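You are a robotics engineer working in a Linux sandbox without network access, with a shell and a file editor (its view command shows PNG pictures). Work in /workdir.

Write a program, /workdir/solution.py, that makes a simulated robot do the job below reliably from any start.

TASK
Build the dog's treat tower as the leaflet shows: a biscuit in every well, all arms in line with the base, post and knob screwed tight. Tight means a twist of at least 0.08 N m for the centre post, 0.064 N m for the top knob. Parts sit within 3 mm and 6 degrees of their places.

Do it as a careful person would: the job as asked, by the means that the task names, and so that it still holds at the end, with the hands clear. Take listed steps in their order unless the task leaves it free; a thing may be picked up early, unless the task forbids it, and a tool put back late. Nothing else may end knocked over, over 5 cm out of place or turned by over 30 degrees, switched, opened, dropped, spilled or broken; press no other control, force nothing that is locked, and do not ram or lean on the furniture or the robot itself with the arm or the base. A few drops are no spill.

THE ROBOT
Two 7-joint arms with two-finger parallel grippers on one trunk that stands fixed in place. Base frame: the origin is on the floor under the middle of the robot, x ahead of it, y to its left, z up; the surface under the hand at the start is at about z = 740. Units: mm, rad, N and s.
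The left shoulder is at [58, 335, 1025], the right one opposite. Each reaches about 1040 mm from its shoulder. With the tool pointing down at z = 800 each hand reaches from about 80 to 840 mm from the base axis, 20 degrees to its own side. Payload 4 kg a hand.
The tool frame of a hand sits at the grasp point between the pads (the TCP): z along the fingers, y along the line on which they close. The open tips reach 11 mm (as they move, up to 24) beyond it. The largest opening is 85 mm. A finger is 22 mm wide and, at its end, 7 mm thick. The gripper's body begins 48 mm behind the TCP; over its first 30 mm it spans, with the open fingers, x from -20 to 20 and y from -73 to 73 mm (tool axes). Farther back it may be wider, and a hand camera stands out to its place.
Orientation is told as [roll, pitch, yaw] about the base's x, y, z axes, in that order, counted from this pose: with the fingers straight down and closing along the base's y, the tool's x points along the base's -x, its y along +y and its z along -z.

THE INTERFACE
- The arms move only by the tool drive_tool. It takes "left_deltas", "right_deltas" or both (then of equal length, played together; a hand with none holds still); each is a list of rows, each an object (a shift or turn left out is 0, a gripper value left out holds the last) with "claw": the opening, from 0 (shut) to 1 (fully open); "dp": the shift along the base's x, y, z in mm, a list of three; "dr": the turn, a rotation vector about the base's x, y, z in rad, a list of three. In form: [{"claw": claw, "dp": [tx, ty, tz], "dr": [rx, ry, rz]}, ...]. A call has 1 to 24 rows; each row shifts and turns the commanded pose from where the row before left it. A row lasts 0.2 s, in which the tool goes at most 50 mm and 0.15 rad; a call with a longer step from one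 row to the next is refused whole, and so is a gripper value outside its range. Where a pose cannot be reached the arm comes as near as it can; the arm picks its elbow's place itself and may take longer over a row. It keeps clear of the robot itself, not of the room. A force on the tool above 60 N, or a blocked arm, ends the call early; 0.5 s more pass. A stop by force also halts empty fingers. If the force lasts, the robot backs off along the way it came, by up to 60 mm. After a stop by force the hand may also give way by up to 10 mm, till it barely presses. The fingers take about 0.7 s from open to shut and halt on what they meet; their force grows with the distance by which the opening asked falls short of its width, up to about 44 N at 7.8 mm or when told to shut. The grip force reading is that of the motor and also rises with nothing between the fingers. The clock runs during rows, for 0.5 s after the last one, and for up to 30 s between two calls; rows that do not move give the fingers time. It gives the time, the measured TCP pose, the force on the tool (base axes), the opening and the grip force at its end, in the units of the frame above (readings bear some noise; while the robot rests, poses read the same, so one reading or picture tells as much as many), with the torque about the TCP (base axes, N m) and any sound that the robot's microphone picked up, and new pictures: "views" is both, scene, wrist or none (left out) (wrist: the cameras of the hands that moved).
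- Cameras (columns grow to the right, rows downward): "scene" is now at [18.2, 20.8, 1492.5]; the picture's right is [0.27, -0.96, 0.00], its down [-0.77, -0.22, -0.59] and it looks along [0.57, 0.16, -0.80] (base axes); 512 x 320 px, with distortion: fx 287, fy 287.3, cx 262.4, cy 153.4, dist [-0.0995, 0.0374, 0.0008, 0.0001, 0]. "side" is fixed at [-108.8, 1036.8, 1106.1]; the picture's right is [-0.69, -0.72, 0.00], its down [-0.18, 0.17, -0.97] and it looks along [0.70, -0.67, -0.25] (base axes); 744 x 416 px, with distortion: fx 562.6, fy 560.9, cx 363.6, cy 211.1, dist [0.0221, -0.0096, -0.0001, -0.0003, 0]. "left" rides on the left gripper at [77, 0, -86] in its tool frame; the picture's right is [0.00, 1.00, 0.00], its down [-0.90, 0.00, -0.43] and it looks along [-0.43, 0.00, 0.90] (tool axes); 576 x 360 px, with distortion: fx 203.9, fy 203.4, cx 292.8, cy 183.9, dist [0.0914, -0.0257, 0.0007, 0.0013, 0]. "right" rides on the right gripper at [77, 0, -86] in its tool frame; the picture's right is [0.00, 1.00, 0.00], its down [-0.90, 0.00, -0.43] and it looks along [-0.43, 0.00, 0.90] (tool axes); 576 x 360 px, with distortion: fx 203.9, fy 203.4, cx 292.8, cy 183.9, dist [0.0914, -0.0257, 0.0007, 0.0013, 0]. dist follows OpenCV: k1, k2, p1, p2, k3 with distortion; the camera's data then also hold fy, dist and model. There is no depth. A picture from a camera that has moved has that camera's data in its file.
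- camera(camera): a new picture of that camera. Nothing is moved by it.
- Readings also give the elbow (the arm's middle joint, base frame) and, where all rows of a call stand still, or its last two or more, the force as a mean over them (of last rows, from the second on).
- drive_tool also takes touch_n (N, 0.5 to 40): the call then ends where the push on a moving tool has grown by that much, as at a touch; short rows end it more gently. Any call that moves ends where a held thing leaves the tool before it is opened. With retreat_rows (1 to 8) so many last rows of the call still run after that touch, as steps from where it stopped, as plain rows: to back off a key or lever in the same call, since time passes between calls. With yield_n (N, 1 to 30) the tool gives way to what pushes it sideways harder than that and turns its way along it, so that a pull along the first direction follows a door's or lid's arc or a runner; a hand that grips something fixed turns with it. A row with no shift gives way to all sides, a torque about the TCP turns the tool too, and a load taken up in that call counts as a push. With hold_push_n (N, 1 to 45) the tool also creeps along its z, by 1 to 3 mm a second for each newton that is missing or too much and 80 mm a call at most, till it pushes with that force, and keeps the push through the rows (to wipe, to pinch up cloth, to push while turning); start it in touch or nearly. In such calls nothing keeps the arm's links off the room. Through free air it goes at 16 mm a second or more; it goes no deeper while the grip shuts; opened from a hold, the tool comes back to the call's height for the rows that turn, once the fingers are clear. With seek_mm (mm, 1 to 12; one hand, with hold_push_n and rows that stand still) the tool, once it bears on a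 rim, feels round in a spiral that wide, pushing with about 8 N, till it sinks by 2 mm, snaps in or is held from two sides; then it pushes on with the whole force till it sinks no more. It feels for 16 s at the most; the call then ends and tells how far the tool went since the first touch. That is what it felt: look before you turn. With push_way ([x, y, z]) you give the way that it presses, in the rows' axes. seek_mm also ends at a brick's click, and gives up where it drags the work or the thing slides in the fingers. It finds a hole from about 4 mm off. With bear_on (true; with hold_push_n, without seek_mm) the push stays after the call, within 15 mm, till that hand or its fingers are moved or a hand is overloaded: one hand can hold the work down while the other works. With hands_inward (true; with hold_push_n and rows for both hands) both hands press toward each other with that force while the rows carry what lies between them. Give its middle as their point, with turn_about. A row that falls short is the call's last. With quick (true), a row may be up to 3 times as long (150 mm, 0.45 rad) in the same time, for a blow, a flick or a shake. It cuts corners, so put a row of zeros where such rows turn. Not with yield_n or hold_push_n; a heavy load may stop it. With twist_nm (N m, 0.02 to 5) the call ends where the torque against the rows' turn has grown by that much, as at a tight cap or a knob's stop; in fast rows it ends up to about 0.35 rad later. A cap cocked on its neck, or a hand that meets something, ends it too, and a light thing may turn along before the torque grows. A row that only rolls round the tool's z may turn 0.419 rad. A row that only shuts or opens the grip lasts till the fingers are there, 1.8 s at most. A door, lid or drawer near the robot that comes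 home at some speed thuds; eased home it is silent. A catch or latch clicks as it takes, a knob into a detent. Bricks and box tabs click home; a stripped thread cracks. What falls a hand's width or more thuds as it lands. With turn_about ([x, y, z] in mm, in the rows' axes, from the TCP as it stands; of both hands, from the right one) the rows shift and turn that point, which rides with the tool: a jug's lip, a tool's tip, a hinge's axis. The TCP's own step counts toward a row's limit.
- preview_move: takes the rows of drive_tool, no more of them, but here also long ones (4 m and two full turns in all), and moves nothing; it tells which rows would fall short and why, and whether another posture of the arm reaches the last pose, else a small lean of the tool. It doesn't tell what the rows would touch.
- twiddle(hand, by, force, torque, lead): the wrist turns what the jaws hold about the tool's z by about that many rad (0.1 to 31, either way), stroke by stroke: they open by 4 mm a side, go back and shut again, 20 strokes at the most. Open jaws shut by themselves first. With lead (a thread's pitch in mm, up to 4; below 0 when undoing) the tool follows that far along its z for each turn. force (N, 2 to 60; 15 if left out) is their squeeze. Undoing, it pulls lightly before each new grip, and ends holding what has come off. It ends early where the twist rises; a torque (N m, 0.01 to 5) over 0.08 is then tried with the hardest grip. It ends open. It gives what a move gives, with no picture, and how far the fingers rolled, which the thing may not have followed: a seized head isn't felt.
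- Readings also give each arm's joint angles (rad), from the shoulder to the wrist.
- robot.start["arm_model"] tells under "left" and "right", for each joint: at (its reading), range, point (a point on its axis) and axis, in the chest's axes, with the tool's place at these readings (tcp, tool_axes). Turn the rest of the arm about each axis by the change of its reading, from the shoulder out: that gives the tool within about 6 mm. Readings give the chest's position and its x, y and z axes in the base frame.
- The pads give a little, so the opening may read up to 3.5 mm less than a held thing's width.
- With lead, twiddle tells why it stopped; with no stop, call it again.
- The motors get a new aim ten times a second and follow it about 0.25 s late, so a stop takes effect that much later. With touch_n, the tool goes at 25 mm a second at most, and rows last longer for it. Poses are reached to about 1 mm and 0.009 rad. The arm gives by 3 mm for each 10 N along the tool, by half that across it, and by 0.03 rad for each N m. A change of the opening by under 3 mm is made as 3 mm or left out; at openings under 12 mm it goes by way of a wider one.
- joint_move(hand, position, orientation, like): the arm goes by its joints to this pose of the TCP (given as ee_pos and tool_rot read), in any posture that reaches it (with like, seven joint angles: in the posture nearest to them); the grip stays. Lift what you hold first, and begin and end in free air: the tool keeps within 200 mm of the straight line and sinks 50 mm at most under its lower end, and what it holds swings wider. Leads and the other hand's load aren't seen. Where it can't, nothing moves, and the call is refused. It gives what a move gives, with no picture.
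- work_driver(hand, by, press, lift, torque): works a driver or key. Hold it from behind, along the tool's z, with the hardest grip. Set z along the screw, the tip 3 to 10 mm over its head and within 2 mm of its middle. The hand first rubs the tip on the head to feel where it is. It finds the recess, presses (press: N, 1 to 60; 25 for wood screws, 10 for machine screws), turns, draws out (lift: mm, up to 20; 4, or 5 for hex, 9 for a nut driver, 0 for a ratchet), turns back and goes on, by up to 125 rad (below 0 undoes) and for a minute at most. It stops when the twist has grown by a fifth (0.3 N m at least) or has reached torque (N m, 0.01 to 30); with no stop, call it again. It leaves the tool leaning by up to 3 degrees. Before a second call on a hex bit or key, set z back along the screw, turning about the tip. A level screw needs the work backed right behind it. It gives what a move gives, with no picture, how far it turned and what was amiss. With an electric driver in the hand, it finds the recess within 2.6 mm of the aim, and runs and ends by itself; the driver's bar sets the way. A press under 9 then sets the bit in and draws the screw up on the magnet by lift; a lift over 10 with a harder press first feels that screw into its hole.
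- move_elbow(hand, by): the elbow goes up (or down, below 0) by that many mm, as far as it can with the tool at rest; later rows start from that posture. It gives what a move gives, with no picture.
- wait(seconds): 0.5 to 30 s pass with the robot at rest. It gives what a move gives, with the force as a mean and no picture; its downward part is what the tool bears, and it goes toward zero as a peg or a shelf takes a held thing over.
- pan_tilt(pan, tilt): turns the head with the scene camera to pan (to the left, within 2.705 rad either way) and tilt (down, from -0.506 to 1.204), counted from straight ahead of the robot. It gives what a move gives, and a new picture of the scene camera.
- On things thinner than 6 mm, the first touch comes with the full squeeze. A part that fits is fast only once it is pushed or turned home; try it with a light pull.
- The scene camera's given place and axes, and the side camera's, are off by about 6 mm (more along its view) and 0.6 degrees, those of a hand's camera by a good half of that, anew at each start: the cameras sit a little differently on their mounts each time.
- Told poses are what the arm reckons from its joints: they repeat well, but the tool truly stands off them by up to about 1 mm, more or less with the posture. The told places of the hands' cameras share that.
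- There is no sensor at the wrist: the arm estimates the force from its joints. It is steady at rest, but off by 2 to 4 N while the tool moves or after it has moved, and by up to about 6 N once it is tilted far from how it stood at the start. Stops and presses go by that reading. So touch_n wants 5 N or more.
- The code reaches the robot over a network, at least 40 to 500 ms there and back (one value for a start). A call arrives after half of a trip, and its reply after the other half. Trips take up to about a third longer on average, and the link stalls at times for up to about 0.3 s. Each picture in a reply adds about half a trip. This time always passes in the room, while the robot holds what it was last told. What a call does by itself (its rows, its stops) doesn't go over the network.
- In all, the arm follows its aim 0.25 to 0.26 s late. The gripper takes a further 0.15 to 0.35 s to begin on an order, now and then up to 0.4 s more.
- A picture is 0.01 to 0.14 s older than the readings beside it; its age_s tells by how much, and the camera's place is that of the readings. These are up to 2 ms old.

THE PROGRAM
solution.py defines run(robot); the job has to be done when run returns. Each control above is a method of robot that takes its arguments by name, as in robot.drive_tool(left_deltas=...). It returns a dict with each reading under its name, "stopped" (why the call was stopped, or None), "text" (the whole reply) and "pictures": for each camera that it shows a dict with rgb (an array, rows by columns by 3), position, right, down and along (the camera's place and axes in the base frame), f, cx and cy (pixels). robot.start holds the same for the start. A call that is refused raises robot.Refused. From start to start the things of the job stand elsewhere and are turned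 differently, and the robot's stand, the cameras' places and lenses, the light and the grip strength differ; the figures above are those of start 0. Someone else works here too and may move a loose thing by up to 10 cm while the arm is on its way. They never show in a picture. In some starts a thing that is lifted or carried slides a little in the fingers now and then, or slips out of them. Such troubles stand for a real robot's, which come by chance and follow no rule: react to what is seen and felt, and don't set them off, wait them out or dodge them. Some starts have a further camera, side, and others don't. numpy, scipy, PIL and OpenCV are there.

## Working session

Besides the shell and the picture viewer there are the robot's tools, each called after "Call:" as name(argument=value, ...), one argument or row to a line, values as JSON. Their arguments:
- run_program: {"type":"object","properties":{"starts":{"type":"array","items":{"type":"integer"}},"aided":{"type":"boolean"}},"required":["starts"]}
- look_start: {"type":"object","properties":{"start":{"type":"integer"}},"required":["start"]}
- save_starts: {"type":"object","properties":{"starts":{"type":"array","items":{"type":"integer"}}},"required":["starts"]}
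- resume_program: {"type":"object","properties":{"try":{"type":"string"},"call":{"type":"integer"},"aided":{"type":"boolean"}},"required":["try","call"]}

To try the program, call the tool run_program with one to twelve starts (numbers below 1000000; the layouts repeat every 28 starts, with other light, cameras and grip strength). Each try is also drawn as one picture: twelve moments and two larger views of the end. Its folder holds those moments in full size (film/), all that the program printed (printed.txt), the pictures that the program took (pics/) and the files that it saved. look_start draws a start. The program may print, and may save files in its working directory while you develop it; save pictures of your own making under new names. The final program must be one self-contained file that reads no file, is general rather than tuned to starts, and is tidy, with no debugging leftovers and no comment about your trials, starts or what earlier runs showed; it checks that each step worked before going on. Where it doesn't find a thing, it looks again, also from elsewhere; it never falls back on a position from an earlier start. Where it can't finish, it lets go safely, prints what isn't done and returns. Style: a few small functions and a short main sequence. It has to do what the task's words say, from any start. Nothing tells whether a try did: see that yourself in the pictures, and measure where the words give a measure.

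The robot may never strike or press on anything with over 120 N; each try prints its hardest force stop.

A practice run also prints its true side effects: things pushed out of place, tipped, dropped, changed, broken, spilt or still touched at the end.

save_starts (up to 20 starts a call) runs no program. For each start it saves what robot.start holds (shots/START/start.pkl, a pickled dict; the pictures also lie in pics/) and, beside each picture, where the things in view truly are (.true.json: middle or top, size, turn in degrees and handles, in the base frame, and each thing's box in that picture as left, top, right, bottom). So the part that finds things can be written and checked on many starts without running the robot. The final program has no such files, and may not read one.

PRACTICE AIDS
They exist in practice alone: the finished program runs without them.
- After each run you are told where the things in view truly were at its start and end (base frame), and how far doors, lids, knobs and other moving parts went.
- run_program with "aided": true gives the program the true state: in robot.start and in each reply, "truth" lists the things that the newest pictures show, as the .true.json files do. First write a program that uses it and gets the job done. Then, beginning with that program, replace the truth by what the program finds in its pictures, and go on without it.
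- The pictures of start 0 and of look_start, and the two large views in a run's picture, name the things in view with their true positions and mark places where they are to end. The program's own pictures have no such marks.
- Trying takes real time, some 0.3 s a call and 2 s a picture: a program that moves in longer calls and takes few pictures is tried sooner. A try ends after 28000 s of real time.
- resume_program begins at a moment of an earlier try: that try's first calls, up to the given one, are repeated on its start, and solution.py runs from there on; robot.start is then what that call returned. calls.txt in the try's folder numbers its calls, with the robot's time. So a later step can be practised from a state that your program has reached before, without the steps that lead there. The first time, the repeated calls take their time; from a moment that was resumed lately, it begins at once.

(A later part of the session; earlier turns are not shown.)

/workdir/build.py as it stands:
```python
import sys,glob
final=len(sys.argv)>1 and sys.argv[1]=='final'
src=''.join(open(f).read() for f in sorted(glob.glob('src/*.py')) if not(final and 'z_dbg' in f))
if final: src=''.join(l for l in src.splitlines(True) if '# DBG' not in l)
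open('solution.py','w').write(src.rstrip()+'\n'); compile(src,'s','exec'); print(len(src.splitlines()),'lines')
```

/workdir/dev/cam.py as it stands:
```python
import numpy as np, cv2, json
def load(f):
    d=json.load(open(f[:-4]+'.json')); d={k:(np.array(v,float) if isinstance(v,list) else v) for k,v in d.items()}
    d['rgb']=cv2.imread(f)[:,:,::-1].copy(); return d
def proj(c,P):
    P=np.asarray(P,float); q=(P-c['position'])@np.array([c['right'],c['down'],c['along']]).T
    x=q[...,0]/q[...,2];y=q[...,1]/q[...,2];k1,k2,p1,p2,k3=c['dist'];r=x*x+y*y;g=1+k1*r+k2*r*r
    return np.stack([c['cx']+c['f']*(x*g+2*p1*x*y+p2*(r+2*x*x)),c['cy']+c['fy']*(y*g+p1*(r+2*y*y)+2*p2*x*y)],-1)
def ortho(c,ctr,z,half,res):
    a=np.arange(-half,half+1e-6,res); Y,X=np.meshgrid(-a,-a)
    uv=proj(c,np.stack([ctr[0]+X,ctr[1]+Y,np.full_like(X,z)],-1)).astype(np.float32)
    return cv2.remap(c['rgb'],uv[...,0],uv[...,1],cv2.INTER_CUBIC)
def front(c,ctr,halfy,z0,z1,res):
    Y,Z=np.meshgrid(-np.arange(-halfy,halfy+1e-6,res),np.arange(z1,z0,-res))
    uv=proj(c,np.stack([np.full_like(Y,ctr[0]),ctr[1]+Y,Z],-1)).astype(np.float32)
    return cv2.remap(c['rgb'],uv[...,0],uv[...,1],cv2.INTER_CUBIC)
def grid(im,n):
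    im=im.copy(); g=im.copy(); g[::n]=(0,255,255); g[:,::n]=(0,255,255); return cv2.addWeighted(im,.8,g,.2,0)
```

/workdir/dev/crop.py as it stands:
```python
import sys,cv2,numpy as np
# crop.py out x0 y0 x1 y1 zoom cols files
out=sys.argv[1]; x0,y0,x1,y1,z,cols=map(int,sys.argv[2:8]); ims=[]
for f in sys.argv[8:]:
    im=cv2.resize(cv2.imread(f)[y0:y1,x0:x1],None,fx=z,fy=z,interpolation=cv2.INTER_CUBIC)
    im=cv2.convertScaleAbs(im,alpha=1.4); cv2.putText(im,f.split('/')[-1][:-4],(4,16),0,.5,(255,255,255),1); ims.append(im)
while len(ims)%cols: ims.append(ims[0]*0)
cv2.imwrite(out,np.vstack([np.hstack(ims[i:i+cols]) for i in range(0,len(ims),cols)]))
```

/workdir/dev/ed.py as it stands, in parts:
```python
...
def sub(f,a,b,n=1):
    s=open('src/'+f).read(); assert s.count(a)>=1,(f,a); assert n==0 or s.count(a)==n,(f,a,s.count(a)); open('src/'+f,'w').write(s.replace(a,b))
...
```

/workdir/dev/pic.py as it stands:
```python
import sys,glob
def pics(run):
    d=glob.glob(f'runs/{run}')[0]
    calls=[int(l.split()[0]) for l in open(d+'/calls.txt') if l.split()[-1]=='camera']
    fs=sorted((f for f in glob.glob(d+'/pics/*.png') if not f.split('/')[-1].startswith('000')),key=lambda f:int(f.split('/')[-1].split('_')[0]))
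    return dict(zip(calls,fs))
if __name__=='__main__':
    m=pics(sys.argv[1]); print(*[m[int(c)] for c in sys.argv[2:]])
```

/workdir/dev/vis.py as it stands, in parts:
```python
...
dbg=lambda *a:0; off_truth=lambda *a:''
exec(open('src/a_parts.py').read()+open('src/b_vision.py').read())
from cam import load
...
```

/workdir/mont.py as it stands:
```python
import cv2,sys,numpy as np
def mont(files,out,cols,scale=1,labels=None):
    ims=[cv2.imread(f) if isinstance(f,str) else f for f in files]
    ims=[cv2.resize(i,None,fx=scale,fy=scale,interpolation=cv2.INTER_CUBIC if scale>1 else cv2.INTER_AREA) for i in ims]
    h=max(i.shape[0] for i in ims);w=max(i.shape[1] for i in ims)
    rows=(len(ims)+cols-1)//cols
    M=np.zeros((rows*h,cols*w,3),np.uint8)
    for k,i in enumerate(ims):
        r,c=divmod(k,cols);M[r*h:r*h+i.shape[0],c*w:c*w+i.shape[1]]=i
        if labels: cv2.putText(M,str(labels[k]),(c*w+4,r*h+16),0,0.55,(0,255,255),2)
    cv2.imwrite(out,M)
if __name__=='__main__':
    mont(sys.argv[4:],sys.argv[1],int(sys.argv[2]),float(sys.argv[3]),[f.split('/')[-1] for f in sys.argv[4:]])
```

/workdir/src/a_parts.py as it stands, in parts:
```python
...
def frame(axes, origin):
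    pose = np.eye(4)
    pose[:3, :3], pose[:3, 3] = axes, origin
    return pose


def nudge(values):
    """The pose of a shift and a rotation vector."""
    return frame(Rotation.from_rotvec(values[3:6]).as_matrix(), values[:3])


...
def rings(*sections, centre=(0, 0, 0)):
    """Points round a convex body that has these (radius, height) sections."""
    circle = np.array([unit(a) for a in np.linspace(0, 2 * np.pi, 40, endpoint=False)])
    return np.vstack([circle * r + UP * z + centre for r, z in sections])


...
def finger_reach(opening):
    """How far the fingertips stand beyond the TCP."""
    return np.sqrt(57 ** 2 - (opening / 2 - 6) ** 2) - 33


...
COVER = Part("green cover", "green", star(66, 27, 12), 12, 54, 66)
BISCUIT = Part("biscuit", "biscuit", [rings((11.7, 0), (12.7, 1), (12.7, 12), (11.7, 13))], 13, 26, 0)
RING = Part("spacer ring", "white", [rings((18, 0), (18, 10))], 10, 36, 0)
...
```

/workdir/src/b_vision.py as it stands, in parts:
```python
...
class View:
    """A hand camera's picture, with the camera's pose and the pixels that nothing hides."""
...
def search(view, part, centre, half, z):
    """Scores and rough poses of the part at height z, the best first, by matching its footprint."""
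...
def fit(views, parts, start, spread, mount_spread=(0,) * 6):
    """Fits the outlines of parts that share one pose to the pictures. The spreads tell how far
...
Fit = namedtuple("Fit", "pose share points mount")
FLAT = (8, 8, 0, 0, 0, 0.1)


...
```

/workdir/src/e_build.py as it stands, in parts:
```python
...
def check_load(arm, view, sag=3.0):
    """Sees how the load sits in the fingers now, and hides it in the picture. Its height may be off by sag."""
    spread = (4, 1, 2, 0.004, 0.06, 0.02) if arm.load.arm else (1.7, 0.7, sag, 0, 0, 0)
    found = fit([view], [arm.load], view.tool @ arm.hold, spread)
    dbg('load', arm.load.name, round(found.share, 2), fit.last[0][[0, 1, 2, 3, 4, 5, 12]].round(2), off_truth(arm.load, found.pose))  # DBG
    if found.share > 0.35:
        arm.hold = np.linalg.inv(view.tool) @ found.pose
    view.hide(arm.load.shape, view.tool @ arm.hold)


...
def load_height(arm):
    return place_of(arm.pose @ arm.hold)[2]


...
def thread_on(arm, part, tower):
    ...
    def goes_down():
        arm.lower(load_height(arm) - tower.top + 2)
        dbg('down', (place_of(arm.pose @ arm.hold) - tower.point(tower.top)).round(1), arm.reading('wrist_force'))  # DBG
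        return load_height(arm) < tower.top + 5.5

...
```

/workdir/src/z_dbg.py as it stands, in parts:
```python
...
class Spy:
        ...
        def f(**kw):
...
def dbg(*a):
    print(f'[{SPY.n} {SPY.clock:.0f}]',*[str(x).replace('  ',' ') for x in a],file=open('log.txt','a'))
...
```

```bash
cd /workdir && python3 dev/rep.py 035 | cut -c1-190; grep -A75 '===== putting on the green' runs/035_start137/log.txt | cut -c1-170 | grep -v '] rub'
```

```text
035_start124 bisc [2.4, 2.4, 2.4, 2.1, 2.1, 2.6, 1.3, 2.6, 1.8] yaw [1.0, 1.0, 2.0, 1.0]
   rubs [0, 0, 0, 0, 1] sights 5 feels 2 short ['0.3 0.046', '0.55 0.048']
    [337 504] stop stopped in row 3 (left hand): the held thing left the tool; the commanded pose is now the  [731.7 233.7 919.7] [-0.3 0.9 -2.8] 12.7
    [337 504] LOST [732. 234. 920.] stopped in row 3 (left hand): the held thing left the tool; the commanded pose is now the measured one 
    [337 504] TROUBLE the red tier has left the fingers
    [358 532] stop stopped in row 3 (left hand): the held thing left the tool; the commanded pose is now the  [722.6 247.5 919.4] [-0.9 -0.3 0.3] 0.0
    [358 532] LOST [723. 248. 919.] stopped in row 3 (left hand): the held thing left the tool; the commanded pose is now the measured one 
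    [398 585] TROUBLE the biscuit is not where it was
035_start130 bisc [0.8, 1.9, 3.0, 1.7, 1.7, 2.6, 0.9, 2.6, 3.1] yaw [0.0, 0.0, 0.0, 0.0]
   rubs [2, 4, 0, 0, 0] sights 5 feels 2 short ['0.2 0.024', '0.23 0.035']
    [141 224] TROUBLE the blue tier is not where it was
    [327 461] TROUBLE the fingers met something above the biscuit
035_start132 bisc [2.5, 2.5, 1.1, 2.0, 1.9, 1.0, 1.5, 0.6, 1.9] yaw [0.0, 0.0, 0.0, -1.0]
   rubs [0, 0, 0, 0, 0] sights 5 feels 2 short ['0.25 0.052', '0.38 0.04']
    [294 492] TROUBLE the biscuit is not where it was
035_start133 bisc [1.6, 2.8, 2.8, 1.4, 0.8, 2.3, 1.6, 1.8, 2.4] yaw [0.0, 1.0, 2.0, 2.0]
   rubs [0, 0, 0, 0, 0] sights 5 feels 2 short ['0.14 0.002', '0.56 0.06']
035_start134 bisc [3.6, 4.2, 4.5, 2.6, 2.4, 3.8, 3.1, 3.1, 2.5] yaw [1.0, 1.0, 1.0, 1.0]
   rubs [0, 0, 0, 3, 0] sights 5 feels 2 short ['0.17 0.052', '0.5 0.086']
    [136 217] ODD [('blue tier', [488.0, 164.0, 902.0], 4)]
    [483 638] ODD [('spacer ring', [464.0, 44.0, 896.0], 4)]
    [485 640] ODD [('spacer ring', [529.0, 106.0, 910.0], 4)]
035_start135 bisc [1.5, 2.0, 0.8, 2.6, 1.6, 2.1, 1.7, 1.3, 0.6] yaw [0.0, 0.0, 0.0, 1.0]
   rubs [0, 0, 0, 0, 0] sights 5 feels 2 short ['0.25 0.046', '0.37 0.039']
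    [176 284] TROUBLE the biscuit is not where it was
035_start136 bisc [2.9, 1.2, 1.8, 1.2, 0.4, 1.4, 1.3, 0.1, 1.0] yaw [0.0, 0.0, 0.0, 0.0]
   rubs [0, 0, 0, 0, 0] sights 5 feels 2 short ['0.23 0.041', '0.33 0.034']
035_start137 bisc [2.2, 1.1, 2.0, 2.3, 2.1, 3.3, 2.8, 1.3, 3.7] yaw [1.0, 2.0, 2.0, 2.0]
   rubs [0, 4, 0, 15, 0] sights 8 feels 2 short ['0.22 0.037', '0.57 0.075']
    [17 30] TROUBLE the pictures of the base do not agree
    [266 373] ODD [('yellow tier', [590.0, 66.0, 903.0], 4)]
    [472 614] stop stopped in row 1 (right hand): the held thing left the tool; the commanded pose is now the [ 638.3 -176.4 920.5] [-2.9 1.3 0.4] 43.2
    [472 614] LOST [ 638. -176. 920.] stopped in row 1 (right hand): the held thing left the tool; the commanded pose is now the measured one 
    [472 614] TROUBLE the green cover has left the fingers
    [476 618] ODD [('green cover', [611.0, -230.0, 752.0], 6)]
    [495 641] ODD [('green cover', [568.0, -80.0, 902.0], 6)]
    [497 643] ODD [('green cover', [608.0, -17.0, 912.0], 5)]
035_start138 bisc [0.7, 0.7, 0.7, 0.7, 1.3, 1.2, 0.7, 0.6, 1.3] yaw [0.0, 0.0, 0.0, 0.0]
   rubs [2, 0, 0, 0, 0] sights 5 feels 2 short ['0.25 0.026', '0.39 0.028']
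    [478 663] POSTURE right [1, 0, 0] [0.108, 0.475, -0.6, 2.012, -1.948, -0.284, 2.04] [521.7, -41.9, 920.1] [-0.002, 0.598, -2.576]
    [479 663] WOUND with load [ 0.108 0.475 -0.6  2.012 -1.948 -0.284 2.04 ]
    [487 675] WOUND [ 497. -445. 980.] [-1.021 0.482 -1.089 1.763 -2.585 -1.   2.649]
    [488 684] POSTURE right [0, 0, 0] [-0.187, 0.271, 0.106, 1.787, -0.056, 0.888, 0.079] [497.4, -445.4, 980.2] [-0.007, 0.199, 2.903]
    [488 684] UNWOUND [ 497. -445. 979.] [-0.187 0.271 0.106 1.787 -0.056 0.888 0.079]
035_start139 bisc [1.2, 1.1, 2.4, 1.7, 1.7, 1.7, 2.0, 3.2, 3.0] yaw [0.0, 1.0, 2.0, 1.0]
   rubs [0, 0, 1, 0, 0] sights 5 feels 2 short ['0.2 0.038', '0.35 0.045']
    [134 212] stop stopped in row 1 (left hand): the held thing left the tool; the commanded pose is now the  [574. 635.6 821.5] [-2.7 0.5 -2.2] 0.0
    [134 212] LOST [574. 636. 822.] stopped in row 1 (left hand): the held thing left the tool; the commanded pose is now the measured one 
    [134 212] TROUBLE the blue tier has left the fingers
    [204 302] TROUBLE the biscuit is not where it was
035_start140 bisc [1.1, 1.9, 0.9, 1.3, 0.2, 0.9, 2.1, 3.0, 0.1] yaw [0.0, 0.0, 0.0, 0.0]
   rubs [0, 0, 0, 0, 5] sights 5 feels 2 short ['0.3 0.043', '0.48 0.027']
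    [343 462] ODD [('red tier', [439.0, 241.0, 902.0], 4)]
    [390 515] TROUBLE the fingers met something above the biscuit
035_start141 bisc [2.4, 1.7, 1.1, 1.5, 1.5, 1.6, 1.8, 2.0, 1.8] yaw [1.0, 1.0, 1.0, 1.0]
   rubs [0, 0, 0, 0, 0] sights 5 feels 2 short ['0.21 0.016', '0.39 0.044']
    [17 33] TROUBLE the pictures of the base do not agree
[456 597] ===== putting on the green cover
[461 602] grasp green cover [ 684. -183. 740.] [-4.41 -3.28 0.35]
[465 606] hover green cover 0.97 [-0.1 0.1 0. ] T[-0.3, -0.4, 0.0] 0.1 0 -0.35
[469 612] grip 54.0 35.2 [ 0.1 0. -0.2]
[472 614] stop stopped in row 1 (right hand): the held thing left the tool; the commanded pose is now the [ 638.3 -176.4 920.5] [-2.9 1.3 0.4] 43.2
[472 614] LOST [ 638. -176. 920.] stopped in row 1 (right hand): the held thing left the tool; the commanded pose is now the measured one 
[472 614] TROUBLE the green cover has left the fingers
[476 618] ODD [('green cover', [611.0, -230.0, 752.0], 6)]
[476 618] tower 215 [-0.5 0.3] -0.001 T[-0.1, 0.4, 0.0] -0.1 0
[476 618] straighten red tier 0.97 33 0.01 T[-0.5, 0.4, 0.0] -0.7 0
[479 622] ODD [('green cover', [611.0, -230.0, 752.0], 6)]
[479 622] tower 152 [ 0.8 -0.2] 0.002 T[0.7, 0.3, 0.0] 0.1 0
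[479 622] seen green cover 0.0 [0. 0.] 0.0 T[4.1, 211.5, 96.0] -33.9 6
[481 624] ODD [('green cover', [611.0, -230.0, 752.0], 6)]
[481 624] tower 121 [-1.1 1.1] -0.005 T[-0.5, 1.3, 0.0] -0.2 0
[481 624] seen green cover 0.0 [0. 0.] 0.0 T[3.0, 212.6, 96.0] -34.2 6
[484 626] ODD [('green cover', [611.0, -230.0, 752.0], 6)]
[484 626] grasp green cover [ 610. -214. 740.] [-4.31 -1.49 0.35]
[488 632] ODD [('green cover', [611.0, -230.0, 752.0], 6)]
[488 632] propped green cover 0.62 0.97 [ 609.1 -213.1 746. ] [ 0.09 -0.05 0.99] T[-0.4, 0.5, 12.0] -0.9 6
[488 632] hover green cover 0.97 [-0.4 0.5 6. ] T[-0.4, 0.5, 12.0] -0.9 6 -0.13
[491 637] grip 54.8 35.2 [-0.  0.3 -0.3]
[495 641] ODD [('green cover', [568.0, -80.0, 902.0], 6)]
[495 641] load green cover 0.56 [-1.8 -2.06 2.55 -0.  0.02 0.  0.26] T[-1.2, 2.2, 10.9] -0.1 6
[495 641] tower 137 [-0.1 -0.6] 0.004 T[-0.5, 0.7, 0.0] 0.0 0
[497 643] ODD [('green cover', [608.0, -17.0, 912.0], 5)]
[497 643] load green cover 0.48 [ 1.5 -2.82 -1.66 -0.01 -0.02 -0.04 -0.6 ] T[-3.6, 2.2, 9.8] -2.0 5
[497 643] sight 0.55 11 [ 0.38 -1.03 -0.04] T[-0.2, 0.4, 90.0] 0
[500 646] over [ 0.2 -0.7]
[501 648] down [-0.2 -0.2 20.3] [-2.8 -0.1 0.9]
[507 653] down [-2.2 -0.6 16.6] [-2.7 1.6 1.1]
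[511 657] ODD [('green cover', [612.0, -18.0, 916.0], 7)]
[511 657] load green cover 0.48 [-0.32 -0.1  3.33 -0.01 0.08 0.02 -0.48] T[-3.6, 2.6, 15.6] -1.7 7
[511 657] sight 0.6 12 [ 0.43 -0.85 -0.03] T[-0.1, 0.5, 90.0] 0
[512 658] over [ 0.9 -0.6]
[513 660] down [ 0.9 0. 21.8] [0.1 1.7 1.1]
[519 664] down [-1.3 0.6 19.2] [-2.8 -1.1 1.1]
[522 666] ODD [('green cover', [613.0, -13.0, 913.0], 6)]
[522 666] load green cover 0.62 [-0.29 1.37 1.44 -0.02 0.03 0.01 -0.44] T[-1.6, 1.5, 11.0] -1.4 6
[522 666] sight 0.65 13 [ 0.53 -0.51 0.02] T[0.0, 0.9, 90.0] 0
[523 667] over [ 0.2 -0.8]
[524 669] down [-0.3 0.4 20.4] [-1.9 1.  0.6]
[530 674] down [-2.1 0.3 5.6] [-1.6 2.7 -0.3]
[531 676] TROUBLE the green cover does not go over the post
[534 677] ODD [('green cover', [576.0, -74.0, 903.0], 5)]
[534 677] load green cover 0.94 [-0.44 1.74 0.74 -0.02 0.03 0.01 0.02] T[-0.2, 0.8, 9.5] -0.4 5
[534 677] tower 113 [ 0.5 -0.9] -0.001 T[-0.0, -0.2, 0.0] -0.1 0
[536 679] ODD [('green cover', [611.0, -9.0, 913.0], 5)]
[536 679] load green cover 0.95 [ 0.03 0.23 0.02 -0.  0.  0.  -0.03] T[-0.5, 0.4, 6.5] 0.2 5
[536 679] sight 0.55 11 [0.48 0.08 0.03] T[0.4, 0.6, 90.0] 0
[538 681] over [1.1 0.1]
[539 683] down [0.2 0.9 3.4] [-3.1 -0.3 0.9]
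[544 688] tower 121 [0.6 0.9] 0.001 T[0.6, 0.7, 0.0] 0.0 0
[544 688] seen green cover 0.87 [-0.3 -0.1] 0.2 T[0.2, 0.9, 0.0] 0.2 0
[544 688] ===== putting on the spacer ring
[551 696] grasp spacer ring [ 434. -448. 740.] [-4.12 -2.63 0.6 ]
[555 701] hover spacer ring 1.0 [-0.2 -0.8 0. ] T[0.7, -0.2, 0.0] 0 0.28
[558 705] grip 35.6 35.8 [0.5 0. 0.2]
[562 711] load spacer ring 0.98 [-0.03 -0.08 0.93 0.  0.  0.  0.07] T[0.0, -0.1, 0.5] 0
[562 711] tower 280 [-0.9 -1. ] 0.001 T[-0.4, -0.3, 0.0] 0.1 0
[564 713] load spacer ring 1.0 [-0.01 -0.09 0.4  0.  0.  0.  0.03] T[0.0, 0.2, 1.0] 0
```

```bash
cd /workdir && cat > dev/bisc.py <<'E'
import sys,glob,ast,numpy as np
u=lambda a:np.array([np.cos(a),np.sin(a)])
allv=[]
for d in sorted(sum([glob.glob(f'runs/{a}*') for a in sys.argv[1:]],[])):
    end=[l for l in open(d+'/log.txt') if '] END ' in l]
    if not end: continue
    T=ast.literal_eval(end[-1].split(' END ')[1])
    if not T: continue
    pl=[t for t in T if t['size'][0]>100]
    post=[t for t in T if 'post' in t['name']]
    if len(pl)<5 or not post or min(t['centre'][2] for t in pl if 'base' not in t['name'])<770: continue
    cs=[np.array(t['centre'][:2])-(18 if 'base' in t['name'] else 16.5)*u(np.radians(t['yaw']+90)) for t in pl]+[np.array(post[0]['centre'][:2])]
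    c=np.mean(cs,0); E=[]
    for t in T:
        if 'bisc' not in t['name']: continue
        tier=min((p for p in pl if 'tier' in p['name']),key=lambda p:abs(p['centre'][2]-t['centre'][2]))
        a=np.radians(tier['yaw']+90); p=np.array(t['centre'][:2])
        k=min(range(3),key=lambda k:np.linalg.norm(p-c-66*u(a+k*2*np.pi/3))); w=u(a+k*2*np.pi/3); e=p-c-66*w
        out=c+66*w-[58,-335]; s=np.sign(w@out); f=w*s
        E.append([e@f,e@[-f[1],f[0]],e@w,e@[-w[1],w[0]],*e,np.linalg.norm(e),t['centre'][2]])
    E=np.array(E); allv.append(E)
    print(d[5:],'tool',E[:,:2].mean(0).round(1),'rad/tan',E[:,2:4].mean(0).round(1),'xy',E[:,4:6].mean(0).round(1),'max',E[:,6].max().round(1),'c',c.round())
A=np.vstack(allv); print(A.mean(0).round(2),A.std(0).round(2),(A[:,6]>3).mean(),np.mean([e[:,6].max()>3 for e in allv]))
E
python3 dev/bisc.py 030 033 035; grep -A9 '===== putting on the biscuit' runs/035_start134/log.txt | grep -v 'grasp\|=====' | head -32 | cut -c1-150
```

```text
030_start112 tool [ 0.8 -0.4] rad/tan [0.3 0.3] xy [0.4 0.3] max 2.6 c [487. 186.]
030_start114 tool [1.5 0.2] rad/tan [0.3 0.1] xy [0.8 1.2] max 2.5 c [607.  -6.]
030_start115 tool [ 0.9 -0. ] rad/tan [ 0.7 -0.1] xy [0.4 0.4] max 1.8 c [596. -28.]
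030_start116 tool [ 1.3 -0.3] rad/tan [ 0.6 -0.1] xy [0.4 0.7] max 2.1 c [566.  74.]
030_start117 tool [ 0.7 -0.1] rad/tan [-0.1  0.5] xy [ 0.3 -0.1] max 1.7 c [545.  31.]
030_start118 tool [ 1.1 -0.5] rad/tan [ 0.4 -0.2] xy [0.8 0.3] max 1.9 c [582.  23.]
030_start119 tool [ 1.2 -0.1] rad/tan [0.8 0.3] xy [0.7 0.6] max 2.3 c [587.  27.]
030_start120 tool [ 1.1 -0.5] rad/tan [-0.2 -0.5] xy [ 0.9 -0.5] max 3.4 c [501. 101.]
030_start122 tool [ 0.9 -0.9] rad/tan [ 0.5 -0.9] xy [ 0.4 -0.7] max 3.4 c [601.  -1.]
033_start101 tool [0.6 0. ] rad/tan [0.3 0.5] xy [0.1 0.1] max 1.4 c [597.  21.]
033_start113 tool [ 1.  -0.3] rad/tan [ 0.8 -0.1] xy [0.2 0.1] max 2.5 c [607.  -5.]
033_start121 tool [ 1.3 -0.1] rad/tan [-0.   0.2] xy [0.4 1.1] max 2.8 c [578. 106.]
033_start123 tool [0.9 1.1] rad/tan [-0.   0.6] xy [-0.5  1.3] max 3.7 c [516. 132.]
033_start125 tool [ 0.9 -0.4] rad/tan [0.4 0. ] xy [0.9 0. ] max 1.9 c [562.  81.]
033_start126 tool [0.9 0.3] rad/tan [-0.3 -0.2] xy [0.3 0.7] max 2.2 c [607.  91.]
033_start127 tool [ 0.5 -0.1] rad/tan [0.4 0. ] xy [ 0.2 -0. ] max 2.1 c [564. 147.]
033_start128 tool [ 1.  -0.4] rad/tan [0.6 0.2] xy [0.7 0.3] max 2.6 c [531. 110.]
033_start129 tool [0.9 0. ] rad/tan [ 0.1 -0.5] xy [-0.2  0.8] max 2.2 c [598.  21.]
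033_start130 tool [1.2 0.4] rad/tan [0.3 0.3] xy [0.2 0.8] max 2.1 c [592.  19.]
033_start131 tool [ 1.6 -0. ] rad/tan [ 0.6 -0.3] xy [0.7 0.5] max 2.2 c [538. 141.]
035_start124 tool [ 1.2 -0.1] rad/tan [0.5 0. ] xy [0.7 0.7] max 1.9 c [552.  13.]
035_start130 tool [ 1.6 -0.4] rad/tan [ 0.5 -0.7] xy [0.5 0.6] max 3.0 c [593.  24.]
035_start132 tool [ 1.3 -0.5] rad/tan [ 0.5 -0.6] xy [0.7 0.2] max 2.4 c [602.  18.]
035_start133 tool [ 1.1 -0.2] rad/tan [0.4 0.3] xy [0.6 0.7] max 1.8 c [579.  20.]
035_start134 tool [2.7 0.4] rad/tan [0.  0.4] xy [1.4 1.8] max 4.3 c [526. 103.]
035_start135 tool [0.9 0.4] rad/tan [0.6 0.2] xy [0.2 0.5] max 2.1 c [603.   5.]
035_start136 tool [1.1 0.1] rad/tan [-0.5 -0. ] xy [0.2 0.5] max 3.2 c [529.   8.]
035_start137 tool [1.4 0.4] rad/tan [ 0.6 -0.1] xy [0.2 1.2] max 2.5 c [612.  -3.]
035_start138 tool [0.4 0.1] rad/tan [0.6 0.2] xy [-0.2 -0.1] max 1.2 c [600.   8.]
035_start139 tool [1.1 0.3] rad/tan [0.4 0.2] xy [-0.2  0.8] max 2.4 c [561. 113.]
035_start140 tool [ 1.  -0.2] rad/tan [0.3 0.4] xy [0.3 0.5] max 2.7 c [486. 186.]
035_start141 tool [0.9 0.2] rad/tan [-0.2  0.1] xy [0.7 0.3] max 1.7 c [608.  -7.]
[ 1.0900e+00 -5.0000e-02  3.1000e-01  2.0000e-02  4.3000e-01  4.9000e-01
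  1.4200e+00  8.0192e+02] [ 0.82  0.82  1.33  0.82  0.97  1.08  0.71 16.37] 0.03125 0.1875
[155 244] hover biscuit 0.93 [-0.3 -1.2 0. ] T[-0.7, -1.5, 0.0] 0 -0.18
[158 249] grip 25.1 11.2 [-0.6 0.5 -0.3]
[162 256] load biscuit 1.0 [ 0.55 0.05 -0.03 0.  0.  0.  -0.11] T[0.9, -1.5, 0.3] 0
[162 256] tower 349 [-0.8 -1.8] -0.003 T[-0.1, -0.3, 0.0] -0.1 0
[165 259] load biscuit 1.0 [ 0.34 0.07 -0.8  0.  0.  0.  -0.14] T[1.1, -2.2, -0.0] 0
[174 268] tower 277 [0.2 0.2] 0.001 T[0.1, -0.1, 0.0] -0.1 0
--
[181 278] hover biscuit 0.9 [ 0.4 -1.5 0. ] T[-0.9, -1.5, 0.0] 0 -0.18
[185 283] grip 25.7 11.0 [-0.4 1.5 2.4]
[189 288] load biscuit 0.92 [ 0.19 0.01 -0.77 0.  0.  0.  -0.11] T[-0.3, -1.5, -0.8] 0
[189 288] tower 368 [-0.2 -0.2] -0.0 T[-0.1, -0.3, 0.0] -0.1 0
[192 290] load biscuit 1.0 [ 0.24 0.15 0.11 0.  0.  0.  -0.03] T[-0.1, -1.8, -0.5] 0
[201 300] tower 310 [-0.7 0.1] 0.001 T[-0.7, -0.2, 0.0] -0.0 0
--
[208 308] hover biscuit 0.9 [-0.5 -0.7 0. ] T[-0.5, -1.8, 0.0] 0 -0.17
[211 313] grip 25.1 11.0 [ 0.5 -0.2 -0.2]
[215 317] load biscuit 0.96 [ 0.6  0.  -0.69 0.  0.  0.  -0.18] T[-1.5, -0.7, 0.0] 1
[215 317] tower 357 [0.8 0.6] 0.001 T[0.1, 0.4, 0.0] 0.0 0
[218 319] load biscuit 1.0 [ 0.39 0.07 -0.48 0.  0.  0.  -0.12] T[-1.1, -0.4, -1.0] 0
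[225 327] tower 280 [-0.8 -0.8] -0.005 T[-0.7, -0.4, 0.0] -0.3 0
--
[261 378] hover biscuit 0.93 [-0.3 0.1 0. ] T[0.1, -0.8, 0.0] 0 -0.32
[265 383] grip 25.7 14.4 [0.3 0.4 0.2]
[269 388] load biscuit 0.96 [ 0.6  0.17 -0.39 0.  0.  0.  -0.15] T[1.0, -2.2, -0.3] 0
[269 388] tower 315 [-0.9 -2. ] -0.009 T[0.4, -0.3, 0.0] -0.5 0
[272 392] load biscuit 0.96 [ 0.34 -0.04 -0.52 0.  0.  0.  -0.11] T[1.6, -0.8, 50.5] 0
[279 401] tower 258 [0. 0.4] 0.001 T[0.5, 0.1, 0.0] -0.4 0
--
[286 411] hover biscuit 0.9 [ 0. -0.6 0. ] T[0.1, -0.7, 0.0] 0 -0.06
[290 415] grip 25.1 10.3 [-0.4 0.5 0.2]
[294 419] load biscuit 1.0 [ 0.7  0.11 -0.58 0.  0.  0.  -0.19] T[0.2, -1.9, -0.7] 0
[294 419] tower 334 [-0.4 0.9] 0.004 T[0.0, 1.0, 0.0] -0.2 0
```

```bash
cd /workdir && python3 - <<'E'
import glob,re,numpy as np
A=[];
for d in sorted(glob.glob('runs/033_*')+glob.glob('runs/030_*')+glob.glob('runs/035_*')):
    L=open(d+'/log.txt').read().splitlines(); cur=[]
    for l in L:
        if '] hover biscuit' in l: cur=[]
        m=re.match(r'\[\d+ \d+\] load biscuit ([\d.]+) \[(.*?)\] T\[(.*?)\]',l)
        if m:
            cur.append([float(x) for x in m[2].split()][:3]+[float(x) for x in m[3].split(',')])
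            if len(cur)==2: A.append([*(np.array(cur[0][:3])+cur[1][:3]),*cur[1][3:]])
A=np.array(A); print(len(A)); print(np.percentile(A,[0,2,10,50,90,98,100],axis=0).round(2))
E
cat > dev/t36.py <<'E'
exec(open('dev/vis.py').read())
sys.path.insert(0,'dev'); from pic import pics
import re
from multiprocessing import Pool
SH={'now':[(11.7,0),(12.7,1),(12.7,12),(11.7,13)],'12.5':[(11.5,0),(12.5,1),(12.5,12),(11.5,13)],'12.5b':[(11,0),(12.5,1.5),(12.5,11.5),(11,13)],'12.7b':[(10.7,0),(12.7,2),(12.7,11),(10.7,13)],'12.7c':[(10.7,0),(12.7,2),(12.7,12),(11.7,13)],'12.7d':[(11.7,0),(12.7,1),(12.7,11),(10.7,13)],'12.3':[(11.3,0),(12.3,1),(12.3,12),(11.3,13)]}
def one(d):
    L=open(d+'/log.txt').read().splitlines(); m=pics(d.split('/')[-1])
    cal=[l for l in L if '] calib' in l][-1]; M=nudge(np.array([float(x) for x in re.search(r'calib \[(.*?)\]',cal)[1].split()][6:12]))
    tc=View(load([f for k,f in m.items() if 'right' in f][0]),85,np.eye(4)).table_colour
    out=[]
    for i,l in enumerate(L):
        if '] load biscuit' in l and '] grip' in L[i-1]:
            v=View(load(m[int(l[1:].split()[0])]),25.5,M,tc)
            if v.tool[2,2]>-.999: continue
            hold=frame(np.diag([-1,1,-1.]),[0,0,finger_reach(26)+3]); row=[]
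            for k,sec in SH.items():
                f=fit([v],[BISCUIT._replace(shape=[rings(*sec)])],v.tool@hold,(1.7,.7,3,0,0,0)); val,miss,cl=fit.last
                row.append([*val[[0,1,2,12]],np.sqrt(np.average(np.minimum(miss**2,1),weights=cl))])
            out.append(row)
    return out
with Pool(6) as p: A=np.array(sum(p.map(one,sorted(glob.glob('runs/035_*')+glob.glob('runs/033_*'))),[]))
print(A.shape)
for i,k in enumerate(SH): print(k,A[:,i].mean(0).round(2),A[:,i].std(0).round(2))
E
python3 dev/t36.py
```

```text
297
[[-4.700e-01 -5.300e-01 -3.830e+00 -3.100e+00 -2.500e+00 -3.000e+00]
 [ 3.000e-02 -3.500e-01 -3.090e+00 -2.310e+00 -2.100e+00 -2.510e+00]
 [ 5.200e-01 -1.900e-01 -2.130e+00 -1.600e+00 -1.700e+00 -2.000e+00]
 [ 1.070e+00  3.000e-02 -1.300e+00 -4.000e-01 -6.000e-01 -9.000e-01]
 [ 1.520e+00  2.500e-01 -5.000e-01  1.000e+00  6.000e-01  5.074e+01]
 [ 1.810e+00  3.500e-01 -1.000e-01  1.710e+00  1.000e+00  7.001e+01]
 [ 2.770e+00  5.000e-01  2.300e-01  2.300e+00  1.600e+00  7.070e+01]]
(187, 7, 5)
now [ 0.73  0.01 -0.75 -0.21  0.47] [0.42 0.16 0.86 0.09 0.08]
12.5 [ 0.42  0.01 -0.31 -0.11  0.45] [0.39 0.16 0.87 0.09 0.08]
12.5b [-0.03  0.02  0.43  0.04  0.44] [0.38 0.16 0.87 0.09 0.08]
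12.7b [-0.19  0.02  0.75  0.1   0.46] [0.36 0.15 0.88 0.08 0.08]
12.7c [ 0.19  0.01 -0.37 -0.07  0.45] [0.38 0.16 0.88 0.09 0.08]
12.7d [ 0.37  0.01  0.37 -0.04  0.45] [0.38 0.16 0.88 0.09 0.08]
12.3 [ 0.11  0.01  0.12 -0.01  0.44] [0.38 0.15 0.86 0.08 0.08]
```

```bash
cd /workdir && python3 - <<'E'
exec(open('dev/ed.py').read())
sub('a_parts.py','[rings((11.7, 0), (12.7, 1), (12.7, 12), (11.7, 13))]','[rings((11, 0), (12.5, 1.5), (12.5, 12), (11.5, 13))]')
sub('e_build.py','''    found = fit([view], [arm.load], view.tool @ arm.hold, spread)
    dbg('load\'''','''    found = fit([view], [arm.load], view.tool @ arm.hold, spread)
    if arm.load.arm and found.share < 0.8:
        found = fit([view], [arm.load], found.pose, ASKEW)
    dbg('load\'''')
sub('b_vision.py','''FLAT = (8, 8, 0, 0, 0, 0.1)
''','''FLAT = (8, 8, 0, 0, 0, 0.1)             # spreads of a part that lies flat,
ASKEW = (4, 3, 4, 0.06, 0.06, 0.04)     # and of a plate that sits askew in the fingers
''')
sub('e_build.py','return load_height(arm) < tower.top + 5.5','return load_height(arm) < tower.top + (8 if part.arm else 5.5)')
E
for s in 035_start140 035_start130 033_start101; do grep -B5 -A12 'met something' runs/$s/log.txt | cut -c1-150; echo; done; grep -B4 -A10 'have not got' runs/033_start113/log.txt | cut -c1-150
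```

```text
[381 504] seen biscuit 1.0 [0.9 0.3] -0.0 T[-0.2, -0.8, 0.0] 0
[381 504] ===== putting on the biscuit
[384 507] grasp biscuit [ 420. -113. 744.] [-3.64 -2.19 0. ]
[384 507] grasp biscuit [ 500. -125. 744.] [-3.63 -2.7  0. ]
[388 512] hover biscuit 0.9 [0.5 0.7 0. ] T[-1.2, -0.5, 0.0] 0 -0.26
[390 515] TROUBLE the fingers met something above the biscuit
[395 521] tower 245 [ 0.3 -0.1] -0.003 T[-0.3, -1.4, 0.0] -0.4 0
[395 521] seen biscuit 0.0 [0. 0.] -0.0 T[-0.5, -1.7, 20.0] 0
[397 523] tower 268 [-0.5 0.1] 0.001 T[-0.8, -1.3, 0.0] -0.4 0
[397 523] seen biscuit 0.0 [0. 0.] 0.0 T[-1.0, -1.6, 20.0] 0
[400 527] grasp biscuit [ 421. -113. 744.] [-3.62 -2.79 0. ]
[400 527] grasp biscuit [ 500. -125. 744.] [-3.63 -2.7  0. ]
[404 532] hover biscuit 0.95 [-0.1 0.5 0. ] T[-1.5, -0.7, 0.0] 0 -0.22
[407 535] grip 25.5 6.4 [-0.6 0.6 -0.3]
[411 542] load biscuit 1.0 [ 0.57 -0.23 -0.14 0.  0.  0.  -0.13] T[-0.8, -0.6, -0.3] 0
[411 542] tower 302 [ 0.1 -0.3] -0.0 T[-0.7, -1.6, 0.0] -0.4 0
[414 544] load biscuit 1.0 [ 0.35 0.09 -0.59 0.  0.  0.  -0.13] T[-0.1, -1.5, -0.4] 0
[421 553] tower 255 [ 0.1 -0.2] -0.001 T[-0.6, -1.8, 0.0] -0.4 0

[317 448] ===== putting on the biscuit
[320 451] grasp biscuit [ 538. -216. 744.] [-4.37 -2.3  0. ]
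[320 451] grasp biscuit [ 618. -222. 744.] [-3.6 -2.94 0. ]
[320 451] grasp biscuit [ 574. -275. 744.] [-3.64 -2.82 0. ]
[324 457] hover biscuit 1.0 [ 0.7 -0.3 0. ] T[-1.1, -1.0, 0.0] 0 -0.15
[327 461] TROUBLE the fingers met something above the biscuit
[332 468] tower 260 [0.4 1. ] 0.003 T[-0.9, -0.8, 0.0] 0.4 0
[332 468] seen biscuit 0.0 [0. 0.] -0.0 T[-0.1, -0.6, 20.0] 0
[334 471] tower 284 [ 0.5 -0.7] -0.0 T[-0.4, -1.5, 0.0] 0.3 0
[334 471] seen biscuit 0.25 [ 0.4 -1.4] -0.0 T[0.9, -2.6, 20.0] 0
[337 474] grasp biscuit [ 539. -217. 744.] [-3.64 -2.9  0. ]
[337 474] grasp biscuit [ 619. -222. 744.] [-3.63 -2.94 0. ]
[337 474] grasp biscuit [ 575. -276. 744.] [-3.64 -3.23 0. ]
[341 480] hover biscuit 0.88 [-0.2 0.8 0. ] T[-1.1, -0.7, 0.0] 0 -0.29
[344 485] grip 25.5 7.4 [ 0.7 -0.4 -1.2]
[348 491] load biscuit 1.0 [ 0.74 -0.27 -0.81 0.  0.  0.  -0.22] T[-1.1, -1.8, -0.5] 0
[348 491] tower 356 [-0.6 0.7] -0.001 T[-1.0, -0.8, 0.0] 0.3 0
[351 493] load biscuit 0.69 [ 0.43 -0.08 -0.59 0.  0.  0.  -0.14] T[-0.3, -1.8, -1.5] 0

[286 402] ===== putting on the biscuit
[289 405] grasp biscuit [ 411. -196. 744.] [-3.74 -2.17 0. ]
[289 405] grasp biscuit [ 419. -252. 744.] [-3.92 -1.32 0. ]
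[289 405] grasp biscuit [ 507. -297. 744.] [-3.67 -3.06 0. ]
[293 412] hover biscuit 1.0 [0.6 0.7 0. ] T[-0.2, -0.8, 0.0] 0 -0.17
[295 415] TROUBLE the fingers met something above the biscuit
[300 422] tower 255 [-0. -0.1] 0.0 T[0.1, -0.2, 0.0] -0.9 0
[300 422] seen biscuit 0.0 [0. 0.] 0.0 T[1.0, -0.8, 20.0] 0
[302 424] tower 272 [-0.7 0.3] 0.002 T[-0.6, 0.1, 0.0] -0.8 0
[302 424] seen biscuit 0.0 [0. 0.] -0.0 T[0.2, -0.6, 20.0] 0
[305 428] grasp biscuit [ 411. -197. 744.] [-3.85 -2.37 0. ]
[305 428] grasp biscuit [ 419. -253. 744.] [-3.91 -4.32 0. ]
[305 428] grasp biscuit [ 506. -297. 744.] [-3.67 -3.06 0. ]
[309 433] hover biscuit 1.0 [1.2 0.3 0. ] T[0.1, -0.5, 0.0] 0 -0.3
[313 438] grip 25.3 9.9 [ 0.3 -0.6 -0.1]
[317 443] load biscuit 1.0 [ 0.55 0.13 -1.11 0.  0.  0.  -0.22] T[-0.4, -1.3, -0.8] 1
[317 443] tower 326 [0.7 0.3] -0.001 T[0.1, 0.4, 0.0] -0.8 0
[320 446] load biscuit 1.0 [ 0.47 -0.03 -0.5  0.  0.  0.  -0.15] T[0.1, -0.9, -1.3] 0

[192 296] grasp biscuit [ 651. -230. 744.] [-3.63 -2.97 0. ]
[192 296] grasp biscuit [ 563. -272. 744.] [-3.63 -3.22 0. ]
[196 302] hover biscuit 0.93 [1. 0.2 0. ] T[-1.0, -0.7, 0.0] 0 -0.2
[200 308] grip 22.0 0.0 [ 0.6 -0.1 -0.2]
[200 308] TROUBLE the fingers have not got the biscuit
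[205 314] tower 279 [ 0. -0.2] 0.002 T[-1.2, -0.7, 0.0] 0.5 0
[205 314] seen biscuit 0.0 [0. 0.] 0.0 T[-107.3, 45.5, 0.0] 0
[207 317] tower 302 [0.4 0.3] 0.001 T[-0.7, -0.3, 0.0] 0.5 0
[207 317] seen biscuit 0.0 [0. 0.] -0.0 T[-106.9, 45.8, 0.0] 0
[210 320] grasp biscuit [ 613. -217. 744.] [-3.61 -3.13 0. ]
[210 320] grasp biscuit [ 651. -229. 744.] [-3.64 -3.16 0. ]
[210 320] grasp biscuit [ 563. -272. 744.] [-3.63 -3.22 0. ]
[214 326] hover biscuit 0.98 [0.4 0. 0. ] T[-0.7, -0.6, 0.0] 0 -0.17
[217 330] grip 25.2 5.7 [-0.1 -0.4 0.2]
[221 338] load biscuit 1.0 [ 0.87 0.21 -0.46 0.  0.  0.  -0.2 ] T[-1.1, 0.7, -0.5] 0
```

```bash
cd /workdir && grep -B7 'have not got' runs/033_start113/log.txt | cut -c1-150; sed -n 194,203p runs/033_start113/calls.txt; python3 dev/crop.py v/a.png 140 80 440 320 2 3 $(python3 dev/pic.py 033_start113 192 196 210 214)
```

```text
[189 292] seen biscuit 1.0 [ 0.1 -0.5] 0.0 T[-2.3, -0.6, 0.0] 0
[189 292] ===== putting on the biscuit
[192 296] grasp biscuit [ 572. -216. 744.] [-3.64 -2.71 0. ]
[192 296] grasp biscuit [ 651. -230. 744.] [-3.63 -2.97 0. ]
[192 296] grasp biscuit [ 563. -272. 744.] [-3.63 -3.22 0. ]
[196 302] hover biscuit 0.93 [1. 0.2 0. ] T[-1.0, -0.7, 0.0] 0 -0.2
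[200 308] grip 22.0 0.0 [ 0.6 -0.1 -0.2]
[200 308] TROUBLE the fingers have not got the biscuit
194 300.1 s drive_tool
195 302.1 s drive_tool
196 302.2 s camera
197 303.9 s drive_tool
198 304.7 s drive_tool
199 306.7 s drive_tool
200 308.1 s drive_tool
201 309.3 s drive_tool
202 310.9 s drive_tool
203 312.5 s drive_tool
```

View /workdir/v/a.png

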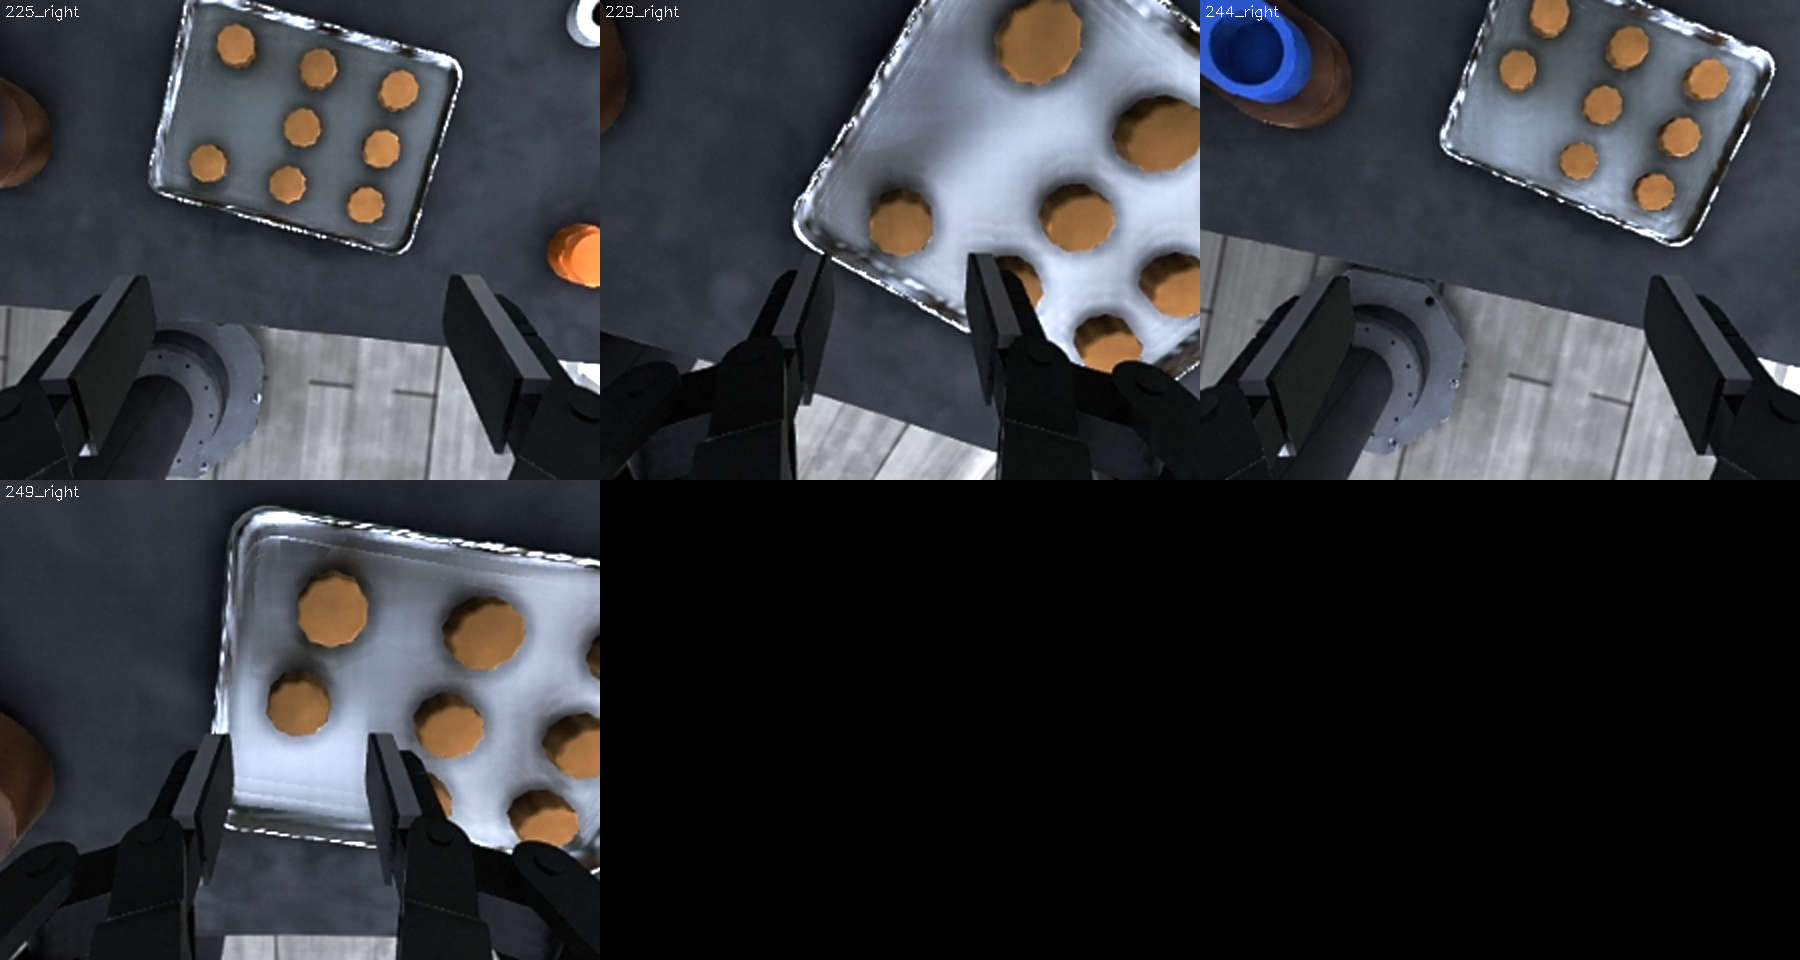

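```bash
cd /workdir && for r in 019 020 021 022 023 024 025 030 033 035; do n=$(ls -d runs/${r}_* 2>/dev/null | wc -l); echo "$r ($n): $(cat runs/${r}_*/printed.txt 2>/dev/null | grep -o 'the [a-z ]* has left the fingers' | sed 's/ has left the fingers//' | sort | uniq -c | tr -s ' \n' ' ')"; done; grep -h LOST runs/03[035]_*/log.txt | cut -c1-100; grep -l 'has left' runs/0{25,30,33,35}_*/printed.txt
```

```text
019 (3):  1 the yellow tier 
020 (8): 
021 (12):  1 the green cover 1 the yellow tier 
022 (1): 
023 (8):  10 the biscuit 3 the blue tier 1 the green cover 2 the red tier 3 the spacer ring 1 the yellow tier 
024 (12):  2 the blue tier 1 the green cover 
025 (12):  2 the blue tier 3 the green cover 1 the red tier 1 the spacer ring 1 the yellow tier 
030 (12): 
033 (12):  3 the yellow tier 
035 (12):  1 the blue tier 1 the green cover 2 the red tier 
[223 327] LOST [425. 316. 920.] stopped in row 3 (left hand): the held thing left the tool; the comm
[243 368] LOST [523. 363. 801.] stopped in row 3 (left hand): the held thing left the tool; the comm
[245 378] LOST [493. 407. 800.] stopped in row 3 (left hand): the held thing left the tool; the comm
[337 504] LOST [732. 234. 920.] stopped in row 3 (left hand): the held thing left the tool; the comm
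[358 532] LOST [723. 248. 919.] stopped in row 3 (left hand): the held thing left the tool; the comm
[472 614] LOST [ 638. -176. 920.] stopped in row 1 (right hand): the held thing left the tool; the c
[134 212] LOST [574. 636. 822.] stopped in row 1 (left hand): the held thing left the tool; the comm
runs/025_start101/printed.txt
runs/025_start104/printed.txt
runs/025_start107/printed.txt
runs/025_start108/printed.txt
runs/025_start109/printed.txt
runs/025_start110/printed.txt
runs/033_start101/printed.txt
runs/033_start121/printed.txt
runs/033_start131/printed.txt
runs/035_start124/printed.txt
runs/035_start137/printed.txt
runs/035_start139/printed.txt
```

```bash
cd /workdir && ls runs/025_start100 runs/025_start100/film | head -30; python3 build.py
```

```text
runs/025_start100:
calls.txt
film
film.png
pics
printed.txt
solution.py

runs/025_start100/film:
00_0s.png
01_44s.png
02_79s.png
03_123s.png
04_178s.png
05_252s.png
06_349s.png
07_483s.png
08_663s.png
09_776s.png
10_909s.png
11_1018s.png
1172 lines
```

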